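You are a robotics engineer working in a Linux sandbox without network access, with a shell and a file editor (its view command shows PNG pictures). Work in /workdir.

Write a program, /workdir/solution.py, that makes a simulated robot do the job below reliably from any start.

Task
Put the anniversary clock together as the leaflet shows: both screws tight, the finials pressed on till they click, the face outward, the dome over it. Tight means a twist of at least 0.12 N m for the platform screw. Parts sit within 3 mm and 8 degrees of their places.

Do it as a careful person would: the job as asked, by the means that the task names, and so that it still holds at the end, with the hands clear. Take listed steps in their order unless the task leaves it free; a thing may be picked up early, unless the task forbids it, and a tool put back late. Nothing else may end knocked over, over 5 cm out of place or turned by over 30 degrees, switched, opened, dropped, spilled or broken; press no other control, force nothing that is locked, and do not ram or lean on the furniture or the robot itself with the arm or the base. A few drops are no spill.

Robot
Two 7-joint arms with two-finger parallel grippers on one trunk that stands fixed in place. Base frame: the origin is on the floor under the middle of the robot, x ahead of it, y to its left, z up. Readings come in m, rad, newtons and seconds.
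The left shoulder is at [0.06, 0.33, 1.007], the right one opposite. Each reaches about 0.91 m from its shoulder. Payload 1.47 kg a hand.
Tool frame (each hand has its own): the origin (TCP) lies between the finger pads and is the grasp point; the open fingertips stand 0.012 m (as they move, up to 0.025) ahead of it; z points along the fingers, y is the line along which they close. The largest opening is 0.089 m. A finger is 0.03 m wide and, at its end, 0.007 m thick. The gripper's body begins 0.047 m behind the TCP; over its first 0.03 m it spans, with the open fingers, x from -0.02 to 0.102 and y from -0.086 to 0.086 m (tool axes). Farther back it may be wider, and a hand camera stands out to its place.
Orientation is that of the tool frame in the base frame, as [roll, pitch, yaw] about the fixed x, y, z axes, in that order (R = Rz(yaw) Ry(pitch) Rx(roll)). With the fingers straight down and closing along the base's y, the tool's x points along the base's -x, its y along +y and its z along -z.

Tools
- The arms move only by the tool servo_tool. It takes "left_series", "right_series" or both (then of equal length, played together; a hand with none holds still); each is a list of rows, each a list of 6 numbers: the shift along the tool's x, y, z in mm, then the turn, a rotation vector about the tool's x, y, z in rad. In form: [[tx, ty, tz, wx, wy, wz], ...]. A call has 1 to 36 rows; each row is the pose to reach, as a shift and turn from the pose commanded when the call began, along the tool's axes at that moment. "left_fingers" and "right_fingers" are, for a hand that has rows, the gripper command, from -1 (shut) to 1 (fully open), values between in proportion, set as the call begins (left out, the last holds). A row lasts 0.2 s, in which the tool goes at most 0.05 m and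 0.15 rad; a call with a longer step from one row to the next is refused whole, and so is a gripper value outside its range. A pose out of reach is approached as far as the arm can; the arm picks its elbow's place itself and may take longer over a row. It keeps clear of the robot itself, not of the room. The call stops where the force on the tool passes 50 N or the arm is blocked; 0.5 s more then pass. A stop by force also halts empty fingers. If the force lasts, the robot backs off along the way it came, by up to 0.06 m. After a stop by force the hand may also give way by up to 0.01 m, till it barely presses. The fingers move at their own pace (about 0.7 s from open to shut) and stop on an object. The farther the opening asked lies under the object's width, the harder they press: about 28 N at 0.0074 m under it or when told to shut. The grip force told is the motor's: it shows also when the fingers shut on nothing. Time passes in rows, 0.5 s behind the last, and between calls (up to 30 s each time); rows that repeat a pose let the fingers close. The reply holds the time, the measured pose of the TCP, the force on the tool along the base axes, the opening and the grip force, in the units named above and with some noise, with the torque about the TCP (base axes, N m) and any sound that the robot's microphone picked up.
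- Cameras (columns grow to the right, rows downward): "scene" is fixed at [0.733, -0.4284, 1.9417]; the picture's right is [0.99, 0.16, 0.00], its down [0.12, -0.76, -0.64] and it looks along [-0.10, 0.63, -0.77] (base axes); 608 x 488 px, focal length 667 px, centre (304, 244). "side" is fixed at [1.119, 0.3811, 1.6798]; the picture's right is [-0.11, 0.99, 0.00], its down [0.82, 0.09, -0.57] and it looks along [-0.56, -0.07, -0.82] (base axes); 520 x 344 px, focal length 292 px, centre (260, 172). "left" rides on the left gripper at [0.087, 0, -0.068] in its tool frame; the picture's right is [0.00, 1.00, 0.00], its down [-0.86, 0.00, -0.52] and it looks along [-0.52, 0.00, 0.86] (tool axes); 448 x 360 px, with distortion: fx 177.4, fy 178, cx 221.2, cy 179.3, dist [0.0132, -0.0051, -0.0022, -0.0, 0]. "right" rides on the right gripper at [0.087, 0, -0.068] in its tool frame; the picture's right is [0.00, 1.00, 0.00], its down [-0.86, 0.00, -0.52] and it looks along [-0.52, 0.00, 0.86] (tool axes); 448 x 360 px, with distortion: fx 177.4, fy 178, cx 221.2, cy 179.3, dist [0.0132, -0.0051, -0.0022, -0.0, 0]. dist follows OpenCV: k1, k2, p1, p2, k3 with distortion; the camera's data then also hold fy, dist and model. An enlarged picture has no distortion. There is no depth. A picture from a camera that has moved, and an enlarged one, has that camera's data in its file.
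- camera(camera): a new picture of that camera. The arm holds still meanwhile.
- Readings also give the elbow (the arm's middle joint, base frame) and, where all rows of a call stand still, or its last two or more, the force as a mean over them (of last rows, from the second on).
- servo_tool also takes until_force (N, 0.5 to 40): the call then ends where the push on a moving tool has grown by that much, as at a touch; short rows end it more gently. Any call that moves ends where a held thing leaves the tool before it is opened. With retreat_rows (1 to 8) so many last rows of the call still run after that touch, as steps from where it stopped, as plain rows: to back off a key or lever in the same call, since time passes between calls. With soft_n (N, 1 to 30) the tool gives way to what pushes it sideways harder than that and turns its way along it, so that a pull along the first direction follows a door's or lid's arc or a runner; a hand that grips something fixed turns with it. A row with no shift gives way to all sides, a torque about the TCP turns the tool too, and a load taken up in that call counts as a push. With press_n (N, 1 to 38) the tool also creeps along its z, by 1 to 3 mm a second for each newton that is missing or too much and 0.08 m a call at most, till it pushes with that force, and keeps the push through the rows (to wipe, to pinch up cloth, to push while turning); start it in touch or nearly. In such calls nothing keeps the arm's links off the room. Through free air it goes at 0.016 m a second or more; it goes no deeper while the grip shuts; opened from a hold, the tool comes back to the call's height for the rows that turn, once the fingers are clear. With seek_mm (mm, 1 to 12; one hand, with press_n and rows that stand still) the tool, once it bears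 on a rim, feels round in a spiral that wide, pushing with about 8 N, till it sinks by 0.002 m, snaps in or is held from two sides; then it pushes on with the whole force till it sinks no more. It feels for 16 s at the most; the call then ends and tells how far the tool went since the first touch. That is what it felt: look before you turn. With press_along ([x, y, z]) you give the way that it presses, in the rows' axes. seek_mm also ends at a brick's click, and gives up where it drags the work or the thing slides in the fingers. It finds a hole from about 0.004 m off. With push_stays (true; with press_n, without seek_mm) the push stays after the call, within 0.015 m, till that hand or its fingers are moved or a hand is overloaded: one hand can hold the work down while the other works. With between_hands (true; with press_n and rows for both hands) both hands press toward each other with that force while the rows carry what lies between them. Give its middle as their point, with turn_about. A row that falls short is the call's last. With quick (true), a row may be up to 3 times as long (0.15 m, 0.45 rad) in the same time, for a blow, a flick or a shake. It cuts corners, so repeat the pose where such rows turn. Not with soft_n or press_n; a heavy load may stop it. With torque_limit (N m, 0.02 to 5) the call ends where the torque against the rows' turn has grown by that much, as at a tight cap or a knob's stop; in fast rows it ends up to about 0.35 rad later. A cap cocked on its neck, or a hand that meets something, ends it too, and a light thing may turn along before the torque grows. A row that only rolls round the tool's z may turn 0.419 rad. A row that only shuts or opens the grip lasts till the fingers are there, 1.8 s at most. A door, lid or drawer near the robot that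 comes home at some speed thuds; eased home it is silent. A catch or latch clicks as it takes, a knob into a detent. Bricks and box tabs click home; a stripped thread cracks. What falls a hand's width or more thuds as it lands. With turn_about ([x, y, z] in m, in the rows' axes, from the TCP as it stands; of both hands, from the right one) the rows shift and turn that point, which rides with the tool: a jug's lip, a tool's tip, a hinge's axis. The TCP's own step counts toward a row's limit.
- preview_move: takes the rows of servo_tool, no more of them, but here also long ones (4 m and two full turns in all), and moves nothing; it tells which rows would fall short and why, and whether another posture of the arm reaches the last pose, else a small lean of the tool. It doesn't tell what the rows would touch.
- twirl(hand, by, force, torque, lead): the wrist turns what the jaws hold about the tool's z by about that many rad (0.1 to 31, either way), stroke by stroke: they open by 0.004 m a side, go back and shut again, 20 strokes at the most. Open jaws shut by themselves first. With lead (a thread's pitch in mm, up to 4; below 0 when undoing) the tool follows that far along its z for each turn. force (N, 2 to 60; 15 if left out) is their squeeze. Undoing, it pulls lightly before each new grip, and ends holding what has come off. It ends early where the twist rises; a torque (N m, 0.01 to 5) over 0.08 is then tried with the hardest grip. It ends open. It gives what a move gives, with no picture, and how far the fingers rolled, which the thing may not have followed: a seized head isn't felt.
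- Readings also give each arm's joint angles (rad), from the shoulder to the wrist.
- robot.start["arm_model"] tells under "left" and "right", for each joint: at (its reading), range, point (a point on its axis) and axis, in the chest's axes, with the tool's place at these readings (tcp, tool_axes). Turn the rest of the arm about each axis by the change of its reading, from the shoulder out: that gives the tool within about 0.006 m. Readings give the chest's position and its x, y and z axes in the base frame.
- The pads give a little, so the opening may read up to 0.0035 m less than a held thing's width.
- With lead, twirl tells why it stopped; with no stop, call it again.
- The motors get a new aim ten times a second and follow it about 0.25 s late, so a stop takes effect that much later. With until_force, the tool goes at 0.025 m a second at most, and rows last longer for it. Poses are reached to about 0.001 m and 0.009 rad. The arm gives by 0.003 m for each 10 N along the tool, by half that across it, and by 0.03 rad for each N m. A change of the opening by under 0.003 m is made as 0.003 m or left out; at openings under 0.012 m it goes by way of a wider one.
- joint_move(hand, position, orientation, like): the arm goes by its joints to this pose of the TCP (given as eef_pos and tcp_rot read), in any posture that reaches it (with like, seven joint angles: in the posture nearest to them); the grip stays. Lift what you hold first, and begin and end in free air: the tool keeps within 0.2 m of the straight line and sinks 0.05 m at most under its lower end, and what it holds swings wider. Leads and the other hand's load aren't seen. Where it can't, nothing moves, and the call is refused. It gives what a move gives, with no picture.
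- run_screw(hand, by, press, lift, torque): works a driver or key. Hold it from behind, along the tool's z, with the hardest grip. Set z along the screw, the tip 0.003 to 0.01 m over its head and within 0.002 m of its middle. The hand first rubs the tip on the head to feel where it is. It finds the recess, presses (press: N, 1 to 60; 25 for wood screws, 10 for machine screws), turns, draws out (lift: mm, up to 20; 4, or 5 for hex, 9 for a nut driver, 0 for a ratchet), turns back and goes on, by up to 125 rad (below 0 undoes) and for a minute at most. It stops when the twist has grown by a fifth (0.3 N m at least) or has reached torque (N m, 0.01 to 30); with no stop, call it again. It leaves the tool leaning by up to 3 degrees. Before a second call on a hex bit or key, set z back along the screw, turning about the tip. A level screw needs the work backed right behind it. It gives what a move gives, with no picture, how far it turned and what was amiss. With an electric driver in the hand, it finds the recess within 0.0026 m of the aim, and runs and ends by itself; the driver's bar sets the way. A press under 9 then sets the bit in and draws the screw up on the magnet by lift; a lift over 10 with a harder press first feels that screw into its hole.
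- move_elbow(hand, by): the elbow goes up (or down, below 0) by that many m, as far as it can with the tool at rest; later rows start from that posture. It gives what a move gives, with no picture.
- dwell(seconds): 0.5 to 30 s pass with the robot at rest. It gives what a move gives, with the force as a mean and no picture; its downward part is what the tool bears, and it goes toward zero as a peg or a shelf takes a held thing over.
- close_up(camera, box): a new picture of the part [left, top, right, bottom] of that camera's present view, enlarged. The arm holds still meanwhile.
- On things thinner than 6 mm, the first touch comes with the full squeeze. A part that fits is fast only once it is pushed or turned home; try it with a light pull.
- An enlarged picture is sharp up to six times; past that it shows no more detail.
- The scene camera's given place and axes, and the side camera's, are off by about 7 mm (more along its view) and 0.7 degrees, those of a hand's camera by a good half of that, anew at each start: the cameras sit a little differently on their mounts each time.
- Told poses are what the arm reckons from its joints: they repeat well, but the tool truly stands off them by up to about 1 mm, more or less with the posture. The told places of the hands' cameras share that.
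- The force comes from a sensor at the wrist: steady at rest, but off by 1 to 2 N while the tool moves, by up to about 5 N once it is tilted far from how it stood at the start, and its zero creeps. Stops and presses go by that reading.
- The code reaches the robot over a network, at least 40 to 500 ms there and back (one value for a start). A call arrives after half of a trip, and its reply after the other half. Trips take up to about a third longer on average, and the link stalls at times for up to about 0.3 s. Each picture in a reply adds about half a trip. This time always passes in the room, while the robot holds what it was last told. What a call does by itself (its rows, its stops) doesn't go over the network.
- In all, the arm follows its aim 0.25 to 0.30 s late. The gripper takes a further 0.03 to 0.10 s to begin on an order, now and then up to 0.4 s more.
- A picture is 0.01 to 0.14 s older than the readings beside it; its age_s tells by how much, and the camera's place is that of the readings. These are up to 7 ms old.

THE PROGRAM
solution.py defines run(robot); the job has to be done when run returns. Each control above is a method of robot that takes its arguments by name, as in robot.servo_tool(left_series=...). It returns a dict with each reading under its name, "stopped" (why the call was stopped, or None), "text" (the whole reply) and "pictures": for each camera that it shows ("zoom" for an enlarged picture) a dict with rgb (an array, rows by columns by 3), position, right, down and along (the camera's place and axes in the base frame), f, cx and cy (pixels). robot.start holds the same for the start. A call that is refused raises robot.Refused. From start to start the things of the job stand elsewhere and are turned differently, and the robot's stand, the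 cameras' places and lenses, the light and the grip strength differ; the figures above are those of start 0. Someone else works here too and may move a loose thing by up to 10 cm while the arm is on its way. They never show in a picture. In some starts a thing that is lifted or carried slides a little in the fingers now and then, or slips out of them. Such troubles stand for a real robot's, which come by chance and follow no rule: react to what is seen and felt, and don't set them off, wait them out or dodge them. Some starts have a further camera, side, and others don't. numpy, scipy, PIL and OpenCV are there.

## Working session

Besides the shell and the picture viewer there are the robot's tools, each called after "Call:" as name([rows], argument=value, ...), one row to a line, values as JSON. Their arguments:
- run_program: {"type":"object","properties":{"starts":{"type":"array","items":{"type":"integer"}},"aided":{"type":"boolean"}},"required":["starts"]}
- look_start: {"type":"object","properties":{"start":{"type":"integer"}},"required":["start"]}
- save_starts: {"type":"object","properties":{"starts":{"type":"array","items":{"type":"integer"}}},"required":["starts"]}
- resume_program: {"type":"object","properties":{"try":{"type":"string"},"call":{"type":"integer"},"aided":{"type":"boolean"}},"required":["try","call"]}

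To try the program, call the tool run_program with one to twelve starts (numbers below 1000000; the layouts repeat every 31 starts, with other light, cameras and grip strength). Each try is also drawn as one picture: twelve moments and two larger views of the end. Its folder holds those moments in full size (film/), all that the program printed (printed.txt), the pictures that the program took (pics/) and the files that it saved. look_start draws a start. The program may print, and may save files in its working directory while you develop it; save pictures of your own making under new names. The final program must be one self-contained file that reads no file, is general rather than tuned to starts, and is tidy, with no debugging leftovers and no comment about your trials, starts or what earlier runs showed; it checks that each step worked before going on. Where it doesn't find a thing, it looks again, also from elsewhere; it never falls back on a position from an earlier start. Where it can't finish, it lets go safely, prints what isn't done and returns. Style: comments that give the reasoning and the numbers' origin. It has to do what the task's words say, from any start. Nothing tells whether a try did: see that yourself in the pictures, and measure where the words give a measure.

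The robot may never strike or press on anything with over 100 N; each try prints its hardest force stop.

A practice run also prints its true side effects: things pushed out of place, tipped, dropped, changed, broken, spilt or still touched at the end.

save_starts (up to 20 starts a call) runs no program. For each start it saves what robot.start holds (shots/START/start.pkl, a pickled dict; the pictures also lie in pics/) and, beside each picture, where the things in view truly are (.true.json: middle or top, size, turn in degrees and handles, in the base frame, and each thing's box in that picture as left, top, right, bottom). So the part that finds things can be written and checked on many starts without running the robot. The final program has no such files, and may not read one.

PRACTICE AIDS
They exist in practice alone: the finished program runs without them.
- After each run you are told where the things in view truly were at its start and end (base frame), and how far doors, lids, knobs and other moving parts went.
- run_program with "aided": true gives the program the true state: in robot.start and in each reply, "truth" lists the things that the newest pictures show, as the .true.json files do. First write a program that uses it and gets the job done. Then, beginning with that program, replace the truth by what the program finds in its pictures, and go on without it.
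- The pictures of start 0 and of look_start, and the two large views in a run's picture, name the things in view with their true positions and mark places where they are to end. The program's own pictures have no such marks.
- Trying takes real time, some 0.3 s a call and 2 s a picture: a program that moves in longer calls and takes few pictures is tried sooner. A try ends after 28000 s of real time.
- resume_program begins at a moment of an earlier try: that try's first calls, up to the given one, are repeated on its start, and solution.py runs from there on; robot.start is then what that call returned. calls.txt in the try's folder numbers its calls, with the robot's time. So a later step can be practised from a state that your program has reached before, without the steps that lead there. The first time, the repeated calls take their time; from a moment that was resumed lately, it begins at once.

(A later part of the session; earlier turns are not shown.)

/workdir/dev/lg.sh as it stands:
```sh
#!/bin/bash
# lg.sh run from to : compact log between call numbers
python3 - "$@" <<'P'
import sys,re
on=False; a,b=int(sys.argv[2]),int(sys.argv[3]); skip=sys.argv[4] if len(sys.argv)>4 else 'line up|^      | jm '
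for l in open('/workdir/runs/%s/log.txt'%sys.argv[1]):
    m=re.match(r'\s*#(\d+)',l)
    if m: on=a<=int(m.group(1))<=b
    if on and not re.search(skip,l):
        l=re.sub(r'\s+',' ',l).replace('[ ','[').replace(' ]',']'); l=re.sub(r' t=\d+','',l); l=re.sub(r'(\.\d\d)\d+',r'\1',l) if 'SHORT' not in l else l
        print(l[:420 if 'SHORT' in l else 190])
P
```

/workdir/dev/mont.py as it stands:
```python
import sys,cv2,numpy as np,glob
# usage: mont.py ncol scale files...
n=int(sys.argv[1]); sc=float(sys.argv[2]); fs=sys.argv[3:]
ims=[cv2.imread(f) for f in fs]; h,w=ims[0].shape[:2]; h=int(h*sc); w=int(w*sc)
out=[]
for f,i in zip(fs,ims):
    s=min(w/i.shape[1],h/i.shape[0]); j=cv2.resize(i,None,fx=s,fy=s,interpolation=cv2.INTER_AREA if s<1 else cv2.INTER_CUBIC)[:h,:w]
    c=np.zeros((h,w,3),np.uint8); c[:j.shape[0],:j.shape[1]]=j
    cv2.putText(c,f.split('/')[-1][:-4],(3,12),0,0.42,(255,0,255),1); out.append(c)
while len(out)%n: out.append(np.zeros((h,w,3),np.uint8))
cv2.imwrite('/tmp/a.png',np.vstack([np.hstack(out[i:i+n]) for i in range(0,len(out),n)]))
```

```bash
cd /workdir; python dev/mont.py 4 0.7 runs/054_start10/n0265_inhand*.jpg runs/049_start3/n0250_inhand*.jpg runs/054_start1/n0779_inhand*.jpg runs/054_start1/n0859_inhand*.jpg runs/046_start12/n0417_inhand*.jpg runs/045_start1/n0215_inhand*.jpg runs/045_start0/n0168_inhand*.jpg runs/054_start6/n0176_inhand*.jpg; dev/lg.sh 054_start10 255 290 | head -20; dev/lg.sh 049_start3 245 262 | head
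```

```text
#257 last look weight [575. 294.9 756.7] tilt 0.0 0.76 0.82 
#260 grip weight 0.01 0.01 [0.42 0.53 -0.07 -0.75 1.62 -0.88] 
#265 in hand weight [606.8 44.8 802.7] tilt 5.9 0.73 [1.07 -0. 6.91 0.25 101.18 -0.05] 
#266 host base [597.1 64. 788.5] tilt 0.0 0.81 [-0.02 -0.25 -0.07 -0.02 -0.07 7.55] 
#267 host pendulum [596.8 64.4 797.7] tilt 0.0 0.67 [-0.04 -0.36 0.04 0.11 -0.41 -19.76] 
#270 lowered True [0.48 -0.08 1.67] [0.1 0. 0.8] 
#274 confirm weight [606.7 44.8 784.6] tilt 0.3 0.74 [0.11 -0.81 0.56 1.19 4.58 0.] 
#274 step fit the pillar (2 to go) 
#274 plan pillar left 0.13 left 0.15 direct [0. 0. 72.78 -0. -3141.59 -0.] 
#284 examine pillar [659.9 479.5 781.4] tilt 0.0 0.65 
#284 plan pillar left 0.13 left 0.14 direct [0. 0. 72.78 -0. -3141.59 -0.] 
#288 last look pillar [659.8 479.6 781.2] tilt 0.0 0.47 0.64 
#250 in hand weight [616.7 54.5 808.5] tilt 7.2 0.76 [-0.03 -0.03 0.19 -0.16 125.86 0.01] 
#252 host base [602.7 36.4 787.7] tilt 0.1 0.91 [0.35 0.04 0.07 0.03 0.14 -1.75] 
#254 host pendulum [602.5 36. 796.8] tilt 0.1 0.77 [0.27 0.2 0.03 0.09 0.1 6.43] 
#257 lowered True [0.44 -0.04 0.61] [0.2 -0.1 1.4] 
#261 confirm weight [617.3 53.7 783.9] tilt 0.2 0.54 [-0.32 -0.44 0.69 0.56 1.34 -0.] 
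#261 step fit the weight (2 to go) 
```

View /tmp/a.png

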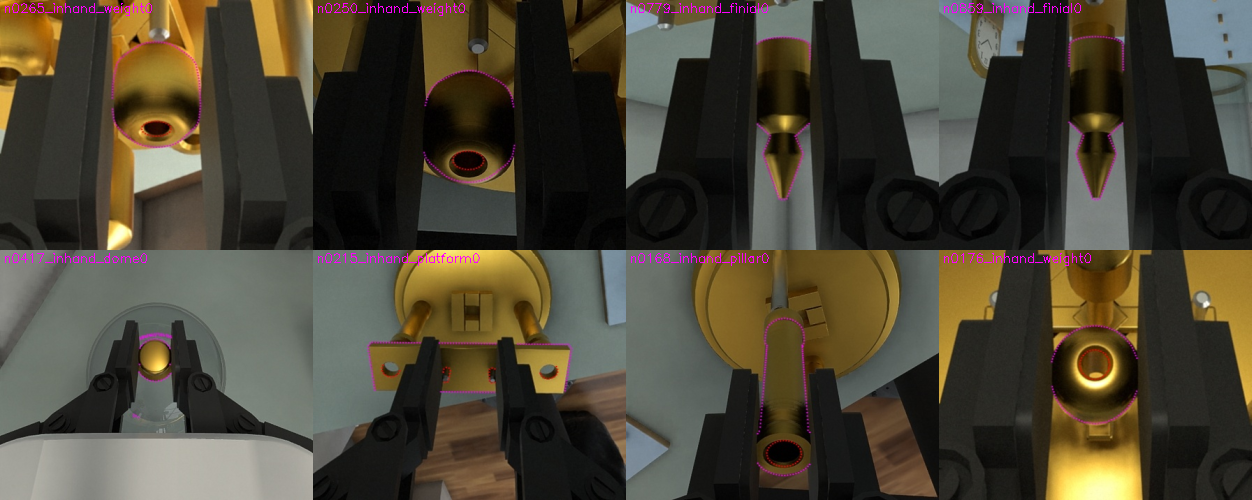

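```bash
cd /workdir; wc -l src/*.py; nproc; free -m
```

```text
   100 src/a_geom.py
    87 src/b_solid.py
   196 src/c_models.py
   246 src/d_vision.py
   212 src/e_arm.py
   423 src/f_world.py
   274 src/g_find.py
   540 src/h_hands.py
   617 src/i_job.py
  2695 total
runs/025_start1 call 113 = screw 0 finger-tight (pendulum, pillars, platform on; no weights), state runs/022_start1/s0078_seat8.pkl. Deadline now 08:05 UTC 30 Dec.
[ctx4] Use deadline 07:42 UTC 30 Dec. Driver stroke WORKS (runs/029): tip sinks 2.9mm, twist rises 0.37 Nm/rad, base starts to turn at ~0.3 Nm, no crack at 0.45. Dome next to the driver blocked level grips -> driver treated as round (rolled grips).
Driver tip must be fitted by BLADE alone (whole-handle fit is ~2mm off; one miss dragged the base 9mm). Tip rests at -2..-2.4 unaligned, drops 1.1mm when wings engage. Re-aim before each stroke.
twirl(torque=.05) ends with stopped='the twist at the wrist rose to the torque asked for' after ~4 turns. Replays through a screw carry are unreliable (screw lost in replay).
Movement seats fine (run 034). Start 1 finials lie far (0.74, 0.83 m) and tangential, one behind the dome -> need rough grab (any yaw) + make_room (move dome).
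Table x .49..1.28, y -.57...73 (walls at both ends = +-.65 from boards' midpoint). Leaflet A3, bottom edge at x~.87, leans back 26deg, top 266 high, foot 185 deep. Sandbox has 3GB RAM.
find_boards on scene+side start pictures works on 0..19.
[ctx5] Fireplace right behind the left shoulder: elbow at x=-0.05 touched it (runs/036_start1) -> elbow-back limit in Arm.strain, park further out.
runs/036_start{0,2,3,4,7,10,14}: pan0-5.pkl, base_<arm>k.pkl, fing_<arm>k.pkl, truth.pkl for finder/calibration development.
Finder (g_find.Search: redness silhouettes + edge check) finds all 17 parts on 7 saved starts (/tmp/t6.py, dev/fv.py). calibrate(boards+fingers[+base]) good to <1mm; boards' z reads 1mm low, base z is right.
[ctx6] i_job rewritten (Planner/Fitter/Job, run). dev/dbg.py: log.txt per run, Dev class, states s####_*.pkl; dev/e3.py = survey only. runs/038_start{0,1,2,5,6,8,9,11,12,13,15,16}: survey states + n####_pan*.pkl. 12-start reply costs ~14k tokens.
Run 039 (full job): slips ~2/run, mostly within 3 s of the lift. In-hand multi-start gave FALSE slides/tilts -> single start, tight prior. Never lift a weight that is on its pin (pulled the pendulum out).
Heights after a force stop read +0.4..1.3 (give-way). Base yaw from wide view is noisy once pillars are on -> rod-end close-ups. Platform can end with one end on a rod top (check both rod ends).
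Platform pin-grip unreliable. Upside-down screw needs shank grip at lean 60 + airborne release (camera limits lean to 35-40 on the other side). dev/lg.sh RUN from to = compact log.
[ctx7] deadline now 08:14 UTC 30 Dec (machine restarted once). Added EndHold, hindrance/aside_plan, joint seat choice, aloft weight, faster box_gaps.
2
               total        used        free      shared  buff/cache   available
Mem:            3984         370        3484          13         380        3614
Swap:              0           0           0
```

```bash
cd /workdir; cat src/f_world.py
```

```text
# ---------------------------------------------------------------- kinds of part, and how each can be held

def spins(n):
    return np.array([turn(z=2 * np.pi * k / n) for k in range(n)])


class Grip:
    """The tool's pose in a part's frame when the pads, this far apart, hold it at this point."""

    def __init__(self, pose, point, width, cost):
        self.pose, self.point, self.width, self.cost = pose, point, width, cost
        self.axial, self.camera_high = pose[2, 2] < -0.999, pose[2, 0] > -0.72


class Hold:
    """A place to pinch (mm): its height and x in the part, azimuths of the closing line, width between the pads.

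    depths: how far the fingertips may pass that place, the best first; leans: the angles (degrees)
    that the fingers may make with the part's axis; offsets: how far the place may lie off the pads' middle.
    """

    axes = np.eye(4)

    def __init__(self, height, azimuths, width, depths, leans=range(0, 91, 15), cost=0.0, offsets=(0, 6, 10), x=0):
        self.point, self.azimuths, self.width, self.depths = np.array([x, 0, height]) * MM, azimuths, width, depths
        self.leans, self.cost, self.offsets = leans, cost, offsets

    def grips(self, solid):
        point, width = self.point, self.width * MM
        boxes = hand_boxes(width)
        for bearing, lean, offset, depth in itertools.product(
                self.azimuths, {s * a for a in self.leans for s in SIDES},
                {s * x for x in self.offsets for s in SIDES}, self.depths):
            pose = (shift(*point) @ self.axes @ turn(z=np.radians(bearing - 90)) @ turn(y=np.pi + np.radians(lean))
                    @ shift(-offset * MM, 0, depth * MM - fingertip(width)))
            gaps = box_gaps(solid.cloud, pose, boxes, 1)
            if gaps[:3].min() > -0.4 * MM and gaps[3:].min() > 4 * MM:
                yield Grip(pose, point, width, self.cost + abs(lean) / 90 + (offset / 16) ** 2
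                           + 0.25 * self.depths.index(depth))


class EndHold(Hold):
    """By both ends: the only hold on a round part that lies crosswise so far away that the hand must lean out to it."""

    axes = frame([0, 0, 0], [1, 0, 0], [0, 1, 0])

    def __init__(self, length):
        super().__init__(length / 2, (90, 270), length, (4.5, 3.2), (0,), 1.5, (0, 8, 11.5))


class Kind:
    """symmetry: the turns that leave the part looking the same.

    rests: the ways it can lie on a flat top, the handiest first: each as the tilt of its axis and
    the azimuth, in its own frame, of the side that is then uppermost (degrees).
    """

    def __init__(self, name, solid, symmetry, rests, holds):
        self.name, self.solid, self.symmetry, self.holds = name, solid, symmetry, holds
        self.count = {"weight": 4, "pillar": 2, "screw": 2, "finial": 2}.get(name, 1)
        self.round, self.rests = len(symmetry) > 4, [self.resting(*rest) for rest in rests]

    def resting(self, tilt, side=0):
        """The pose in which it lies like that at height zero, with its middle over the origin."""
        T = turn(y=-np.radians(tilt)) @ turn(z=-np.radians(side))
        return shift(*-apply(T, self.solid.middle)[:2], -apply(T, self.solid.points)[:, 2].min()) @ T

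    def nearest_rest(self, pose):
        """Number of the rest that a pose is most like."""
        ups = (pose @ self.symmetry)[:, 2, :3]
        return int(np.argmax([(ups @ rest[2, :3]).max() for rest in self.rests]))

    def grips(self):
        return [grip for hold in self.holds for grip in hold.grips(self.solid)]


def with_ends_swapped(turns, height):
    return np.concatenate([turns, turns @ shift(z=height * MM) @ turn(y=np.pi)])


ROUND = spins(24)
KINDS = {kind.name: kind for kind in [
    Kind("base", BASE, spins(2), [(0,)], []),
    Kind("pendulum", PENDULUM, spins(4), [(0,), (23,), (109,)], [
        Hold(45, (0, 22.5, 45, 67.5), 12.9, (7,), range(0, 76, 15), offsets=(0, 8))]),
    Kind("weight", WEIGHT, with_ends_swapped(spins(48), 15.8), [(0,), (90,)], [
        Hold(7.9, (90,), 16, (5.5, 4), (0, 8, 15, 30, 45, 60, 75, 90), offsets=(0, 9, 11.5)), EndHold(15.8)]),
    Kind("pillar", PILLAR, with_ends_swapped(ROUND, PILLAR_HEIGHT), [(0,), (90,)], [
        Hold(PILLAR_HEIGHT - 2, (90,), 15.2, (16,), (0,), offsets=(0,)),
        Hold(38, (90,), 13.8, (5,), (60, 75, 90), 0.3, (0,)),
        Hold(38, (90,), 15.2, (5,), (15, 30, 45), 0.5, (0, 8)), EndHold(PILLAR_HEIGHT)]),
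    Kind("platform", PLATFORM, spins(2), [(0,), (90, 90), (146, 90)], [
        Hold(2.1, (90,), 28, (6, 3, 1.3), (0, 10, 20, 30, 45), offsets=(0, 11)),
        # Flat on the ground, leaning fingers have only their round corners for it: 0.7 mm over its underside.
        *[Hold(2.1, (90,), 28, (3.5 - 2.1 / np.cos(np.radians(lean)),), (lean,), 1 + x / 10, (12.2,), x)
          for lean in (20, 30, 40, 50) for x in (0, 10, 22)],
        Hold(9, range(0, 180, 20), 3.6, (3.2,), (30, 45, 55), 6.0, (12.2,), 12)]),
    Kind("screw", SCREW, ROUND, [(0,), (46,), (180,)], [
        Hold(6.3, (90,), 9, (1.2,), (0,), offsets=(0, 5, 8.5)),
        Hold(4.8, (90,), 12.3, (3,), range(0, 91, 10), 1.5, (0, 11.5)),
        Hold(1.2, (90,), 4.7, (2.2,), (116, 120, 125, 135, 150, 180), 0.0, (0, 12.5))]),
    Kind("movement", MOVEMENT, spins(1), [(0,), (90, 270), (90, 0), (90, 180), (101, 90)], [
        Hold(26, (90, 270), 22, (10, 5), range(0, 91, 15), offsets=(0, 8)),
        Hold(30, (0, 180), 48, (6,), range(0, 91, 15), 0.6, (0, 8))]),
    Kind("finial", FINIAL, ROUND, [(0,), (90,)], [
        Hold(10, (90,), 11.7, (6.5, 4), range(0, 151, 15), offsets=(0, 7, 11.5)), EndHold(31)]),
    Kind("face", FACE, spins(1), [(90, 270), (90, 90)], [
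        Hold(42, (0, 180), 49.6, (7, 4), (0, 15, 30, 45), offsets=(0, 9)),
        Hold(40, (0, 180), 49.6, (1,), (45, 60, 75, 90), 1.0, (0, 11.5))]),
    Kind("screwdriver", SCREWDRIVER, ROUND, [(83,)], [
        Hold(76, (90,), 34.6, (6, 3.5, 1), (25, 35, 45, 55, 65, 75, 83), offsets=(0, 6))]),
    Kind("dome", DOME, ROUND, [(0,)], [Hold(186, (90,), 22, (8, 5), range(0, 61, 15))])]}


# The screwdriver turns best held from behind, but lies too low to be taken so. One hand takes it by the neck,
# with its camera toward the tip, and leaves the other one the rest of the handle. A lean of 10 degrees adds reach.
BY_NECK = [g for g in Hold(44, (90,), 28.8, (6, 3), (75, 83, 90), offsets=(0,)).grips(SCREWDRIVER) if g.pose[2, 0] < 0]
FROM_BEHIND = list(Hold(80, (90,), 34.6, (13,), (0, 10), offsets=(0,)).grips(SCREWDRIVER))


class Thing:
    def __init__(self, solid, pose, kind=None, share=1.0):
        self.solid, self.pose, self.kind = solid, pose, kind
        self.share = share  # of its outline that was borne out when it was found
        self.host = None    # what it is fitted on

    @property
    def middle(self):
        return apply(self.pose, self.solid.middle)

    @property
    def placed(self):
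        return self.solid, self.pose


def part(name, pose, share=1.0):
    return Thing(KINDS[name].solid, pose, KINDS[name], share)


# ---------------------------------------------------------------- what stands where, and the room left for a hand

class World:
    def __init__(self, table):
        self.table, self.boards, self.scenery, self.parts = table, [], [], []
        self.top = None     # outline of the table's top
        self.unseen = 0.0   # up to this height (base frame) there may be things not yet found

    def doubt(self):
        """Till the next survey, ways lead over the top of the leaflet, which is the tallest thing."""
        self.unseen = self.table + LEAFLET.high[2] + 0.02

    @property
    def centre(self):
        """Midway between the boards, with x from the left one to the right one."""
        left, right = (b.pose[:3, 3] for b in self.boards)
        return frame((left + right) / 2, UP, right - left)

    @property
    def things(self):
        return self.boards + self.scenery + self.parts

    def ground(self, points):
        """Height of the table or board under each point."""
        points = np.asarray(points, float)
        z = np.full(points.shape[:-1], self.table)
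        for b in self.boards:
            on = (np.abs(apply(inv(b.pose), points)[..., :2]) < b.solid.high[:2]).all(-1)
            z = np.where(on, self.table + BOARD_THICK, z)
        return z

    def shift_with_load(self, thing, pose):
        """Give a thing a new pose, and take along what is fitted on it."""
        for other in self.parts:
            if other.host is thing:
                self.shift_with_load(other, pose @ inv(thing.pose) @ other.pose)
        thing.pose = pose

    def near(self, point, radius, but=()):
        """(solid, pose) of the things about a point, to be drawn with one that is being fitted."""
        return [t.placed for t in self.things if t not in but and norm(t.middle - point) < radius + t.solid.radius]


class Room:
    """The world's obstacles as points: all of them near the fingers, one in 10 mm for the rest of the hand."""

    def __init__(self, world, but=(), extra=()):
        self.world, self.to_centre, self.half_width = world, inv(world.centre), 0.61
        clouds = [apply(T, solid.cloud) for solid, T in [t.placed for t in world.things if t not in but] + list(extra)]
        self.fine = np.vstack(clouds + [np.zeros((1, 3))])
        self.coarse = np.asfortranarray(thinned(self.fine, 0.01), np.float32)
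        self.tree, self.coarse_tree = (cKDTree(points, balanced_tree=False) for points in (self.fine, self.coarse))

    def pierced(self, tools, boxes):
        """A quick test of many poses at once: whether something lies right within the hand."""
        probes = boxes.mean(1)[:, None] + np.diff(boxes, axis=1) * np.outer([-0.5, 0, 0.5], [0, 0, 1])
        radii = np.repeat(np.diff(boxes, axis=1).min((1, 2)) / 2, 3)
        probes[..., 2] = np.clip(probes[..., 2], boxes[:, :1, 2] + radii[::3, None], boxes[:, 1:, 2] - radii[::3, None])
        probes = np.vstack([*probes, *probes * [1, -1, 1]])
        points = tools[:, None, :3, 3] + np.einsum("kij,pj->kpi", tools[:, :3, :3], probes)
        return (self.coarse_tree.query(points, distance_upper_bound=radii.max())[0] < np.tile(radii, 2)).any(1)

    def gap(self, T, boxes, corners, exact=True):
        """Room between the hand and the things, and between the fingers and the ground.

        Only the fingers may come really close: the rest of the hand is known less well.
        """
        gaps = box_gaps(self.coarse, T, boxes) - 5 * MM
        if exact and gaps[:3].min() < 8 * MM:
            low, high = boxes[:3, 0].min(0), boxes[:3, 1].max(0)
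            close = self.tree.query_ball_point(apply(T, [0, 0, (low[2] + high[2]) / 2]), np.hypot(high[1], 0.039) + 8 * MM)
            gaps[:3] = np.minimum(box_gaps(self.fine[close], T, boxes[:3], 1) - [0, 0, 1.5 * MM], 8 * MM)
        points = apply(T, corners)
        height = points[:, 2] - self.world.ground(points) - np.where(corners[:, 2] < -0.04, 6 * MM, 0)
        return min(gaps.min(), self.wall_gap(T, corners) + 0.015 * (not exact)), height.min()

    def wall_gap(self, T, corners):
        """The table fills a recess 1.3 m wide; the forearm joins the wrist sideways, and needs more room."""
        aside = np.abs(apply(self.to_centre @ T, corners)[:, 0]) + np.where(corners[:, 2] < -0.2, 0.07, 0)
        return self.half_width - aside.max()

    def load_gap(self, solid, T):
        """Room round the bounding box of a thing that is carried."""
        box, lowest = np.array([[solid.low, solid.high]]) - solid.middle, apply(T, solid.points)
        return min(box_gaps(self.coarse, T @ shift(*solid.middle), box)[0] - 3 * MM,
                   (lowest[:, 2] - self.world.ground(lowest)).min())

    def free(self, arm, T, opening):
        """Room for the hand, its load and the forearm on the way somewhere."""
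        boxes, corners = hand_shape(round(opening, 3))
        gap = min(self.gap(T, boxes, corners, exact=False))
        if arm.held:
            gap = min(gap, self.load_gap(arm.held[0].solid, T @ arm.held[1]))
        wrist = arm.wrist(T)
        forearm = wrist + np.outer([0, 0.25, 0.5], arm.shoulder + 0.25 * UP - wrist)
        return min(gap, lengths(self.coarse[:, None] - forearm).min() - 0.06)

    def elbow_gap(self, arm, elbow):
        return min(0.55 - abs(apply(self.to_centre, elbow)[0]), elbow[0] - arm.shoulder[0] + arm.rear)

    def suits(self, arm, T):
        """Whether the arm truly reaches a pose, with room for its elbow; strain is only a quick estimate."""
        joints = arm.posture(T)
        return joints is not None and self.elbow_gap(arm, arm.chain(joints)[1][3]) > -0.01


@functools.lru_cache(maxsize=256)
def hand_shape(opening, gap=None):
    boxes = hand_boxes(opening, gap)
    return boxes, hand_corners(boxes)


def route(arm, room, goal, opening):
    """A short way to a pose that keeps 12 mm from everything; right at a tight end less will do.

    Rows never set the elbow right again, and can leave the wrist flipped over; so the hand only goes up and
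    down by rows, and crosses by the joints into a posture of our choice.
    Returns the stations up, the postures across and the stations down.
    """
    # A hand that starts far out to the side shows that there is room there.
    room.half_width -= min(room.wall_gap(arm.pose, hand_shape(round(opening, 3))[1]), 0)
    ends = (arm.pose, arm.reading("joint angles")), (goal, arm.posture(goal))
    ample, at_ends = 0.012, [room.free(arm, T, opening) - 2 * MM for T, _ in ends]

    def lifted(T, height, back):
        out = T.copy()
        out[:3, 3] += back * unit((arm.shoulder - T[:3, 3]) * [1, 1, 0])
        out[2, 3] = max(out[2, 3], height)
        return out

    def follow(end, A, B, joints):
        for share in np.linspace(0, 1, int(norm(A[:3, 3] - B[:3, 3]) / 0.015 + 1.99))[1:]:
            T = A + (B - A) * share
            wanted = min(ample, at_ends[end] + 0.15 * norm((T - ends[end][0])[:2, 3]))
            if joints is not None:
                joints = arm.solve(T, joints) if room.free(arm, T, opening) > wanted else None
        return joints

    @functools.cache
    def leg(end, height, back):
        """From an end up to that height: straight up while the arm reaches, then back toward the shoulder."""
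        T, joints = ends[end]
        top = lifted(T, height, back)
        for share in (1, 0.6, 0.3, 0) if back else (1,):
            knee = lifted(T, T[2, 3] + share * (height - T[2, 3]), 0)
            reached = follow(end, knee, top, follow(end, T, knee, joints))
            if reached is not None:
                return [B for A, B in ((T, knee), (knee, top)) if not np.allclose(A, B)], reached
        return None

    def crossing(a, b, splits=2):
        """Postures that lead from a to b. The joints move evenly, so the tool sags on a long swing; that one is split."""
        A, B = arm.chain(a)[0], arm.chain(b)[0]
        n = int(norm(A[:3, 3] - B[:3, 3]) / 0.02 + np.abs(a - b).max() / 0.12) + 2
        for share in sorted(np.arange(1, n) / n, key=lambda share: abs(share - 0.5)):
            T, points, _ = arm.chain(a + (b - a) * share)
            # Well within what joint_move allows, so that it takes this plain way.
            if T[2, 3] < min(A[2, 3], B[2, 3]) - 0.03 or norm((T - A - (B - A) * share)[:3, 3]) > 0.12:
                T = arm.chain((a + b) / 2)[0]
                T[:3, 3] = (A + B)[:3, 3] / 2
                for middle in (arm.solve(T, (a + b) / 2, [0] * 6), arm.posture(T), (a + b) / 2) if splits else ():
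                    first = middle is not None and crossing(a, middle, splits - 1)
                    second = first and crossing(middle, b, splits - 1)
                    if second:
                        return first + second
                return None
            if room.elbow_gap(arm, points[3]) < min(room.elbow_gap(arm, arm.reading("elbow")), 0) - 0.02:
                return None
            if room.free(arm, T, opening) < ample or T[2, 3] < room.world.unseen:
                return None
        return [b]

    backs, low = (0, 0.04, 0.08, 0.14, 0.22), max(min(T[2, 3] for T, _ in ends), room.world.unseen + 0.03)
    for _, height, back in sorted((rise + 1.2 * back, low + rise, back) for back in backs
                                  for rise in (0, 0.03, 0.06, 0.1, 0.14, 0.18, 0.23, 0.29, 0.36)):
        up, down = (next(filter(None, (leg(end, height, b) for b in backs if b >= back)), None) for end in (0, 1))
        postures = up and down and crossing(up[1], down[1])
        if postures:
            return up[0], postures, down[0][::-1][1:] + [goal] * bool(down[0])
    raise Trouble("no free way for the hand")


# ---------------------------------------------------------------- choosing a grip

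OPEN_BY = 6 * MM    # round a part that is to be picked up
LET_GO_BY = 4 * MM  # from one that is set down


def backed(T, way):
    """The tool's pose that much higher, as nearly as it can go without moving along its closing line."""
    return shift(*(way * unit(UP - T[:3, 1] * T[2, 1]))) @ T


def tightness(gap, ample, least):
    return np.inf if gap < least else 2.0 * max(1 - gap / ample, 0) ** 2


class Stances:
    """The ways for one arm to have a part at one of some poses, with each grip; coming and going straight up."""

    def __init__(self, arm, room, grips, poses, rise, spare, costs=0.0):
        self.arm, self.room, self.grips, self.poses, self.rise, self.spare = arm, room, grips, poses, rise, spare
        self.tools = poses[None] @ np.array([g.pose for g in grips])[:, None]
        lean = np.arccos(np.clip(-self.tools[..., 2, 2], -1, 1))
        roll = np.arcsin(np.minimum(np.abs(self.tools[..., 2, 1]), 1))
        self.rough = (np.maximum(arm.strain(self.tools), arm.strain(shift(z=rise) @ self.tools))
                      + 0.3 * lean + 2 * roll + np.where(roll > 0.5, np.inf, 0) + costs)
        for g in range(len(grips)):
            lowest = (self.shape(g)[1] @ self.tools[g, :, 2, :3].T).min(0) + self.tools[g, :, 2, 3]
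            self.rough[g, lowest < room.world.table + 0.4 * MM] = np.inf
        self.bound, self.known = self.rough.min(1), {}

    def shape(self, g):
        return hand_shape(self.grips[g].width + self.spare, self.grips[g].width)

    def cost(self, g, k, limit=np.inf):
        shape = self.shape(g)
        gap, height = self.room.gap(self.tools[g, k], *shape)
        cost = self.rough[g, k] + tightness(gap, 5 * MM, 0.5 * MM) + tightness(height, 2 * MM, 0.4 * MM) / 2
        for up in np.arange(0.012, self.rise + 0.011, 0.012):
            if cost < limit:
                higher = self.room.gap(backed(self.tools[g, k], up), *shape)[0]
                if higher < gap:
                    cost, gap = cost + tightness(higher, 5 * MM, 0.5 * MM), higher
        leaning = self.tools[g, k, 2, 2] > -0.95
        if cost < limit and leaning and not self.room.suits(self.arm, raised(self.tools[g, k], self.rise)):
            return np.inf
        return cost

    def best(self, g):
        """Cost and number of the best pose for this grip."""
        if g not in self.known:
            self.known[g] = self.search(g)
        return self.known[g]

    def search(self, g):
        best, order = (np.inf, None), np.argsort(self.rough[g])[:min(100, np.isfinite(self.rough[g]).sum())]
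        for k in order[~self.room.pierced(self.tools[g, order], self.shape(g)[0])]:
            if self.rough[g, k] >= best[0]:
                break
            best = min(best, (self.cost(g, k, best[0]), k), key=lambda pair: pair[0])
        return best


class Strokes(Stances):
    """Stances all round a screw, 15 degrees apart; a stroke needs so many steps of them in a row, clockwise."""

    STEPS = 7

    def search(self, g):
        costs = [self.cost(g, k) if np.isfinite(rough) else np.inf for k, rough in enumerate(self.rough[g])]
        worst = np.max([np.roll(costs, step) for step in range(self.STEPS + 1)], axis=0)
        return worst.min(), int(worst.argmin())


class Plan:
    def __init__(self, cost=np.inf, thing=None, arm=None, grip=None, poses=(None,), spare=OPEN_BY, seat=None):
        self.cost, self.thing, self.arm, self.grip, self.spare = cost, thing, arm, grip, spare
        self.poses, self.taken, self.put = poses, poses[0], poses[-1]    # the part's pose at each end
        self.seat = seat    # None if it is only set down
        self.passes_to = None   # the other hand's plan, if that one gets the part from this one


def best_plan(thing, *ends, seat=None):
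    """The cheapest grip that suits these ends of a carry."""
    plan, grips = Plan(), ends[0].grips
    bounds = np.array([g.cost for g in grips]) + sum(end.bound for end in ends)
    for g in np.argsort(bounds):
        cost, poses = bounds[g], []
        for end in ends:
            if cost < plan.cost:
                more, k = end.best(g)
                cost += more - end.bound[g]
                poses.append(None if k is None else end.poses[k])
        if cost < plan.cost:
            plan = Plan(cost, thing, ends[0].arm, grips[g], poses, ends[0].spare, seat)
    return plan


def cheapest(plans):
    return min(plans, key=lambda plan: plan.cost, default=Plan())
```

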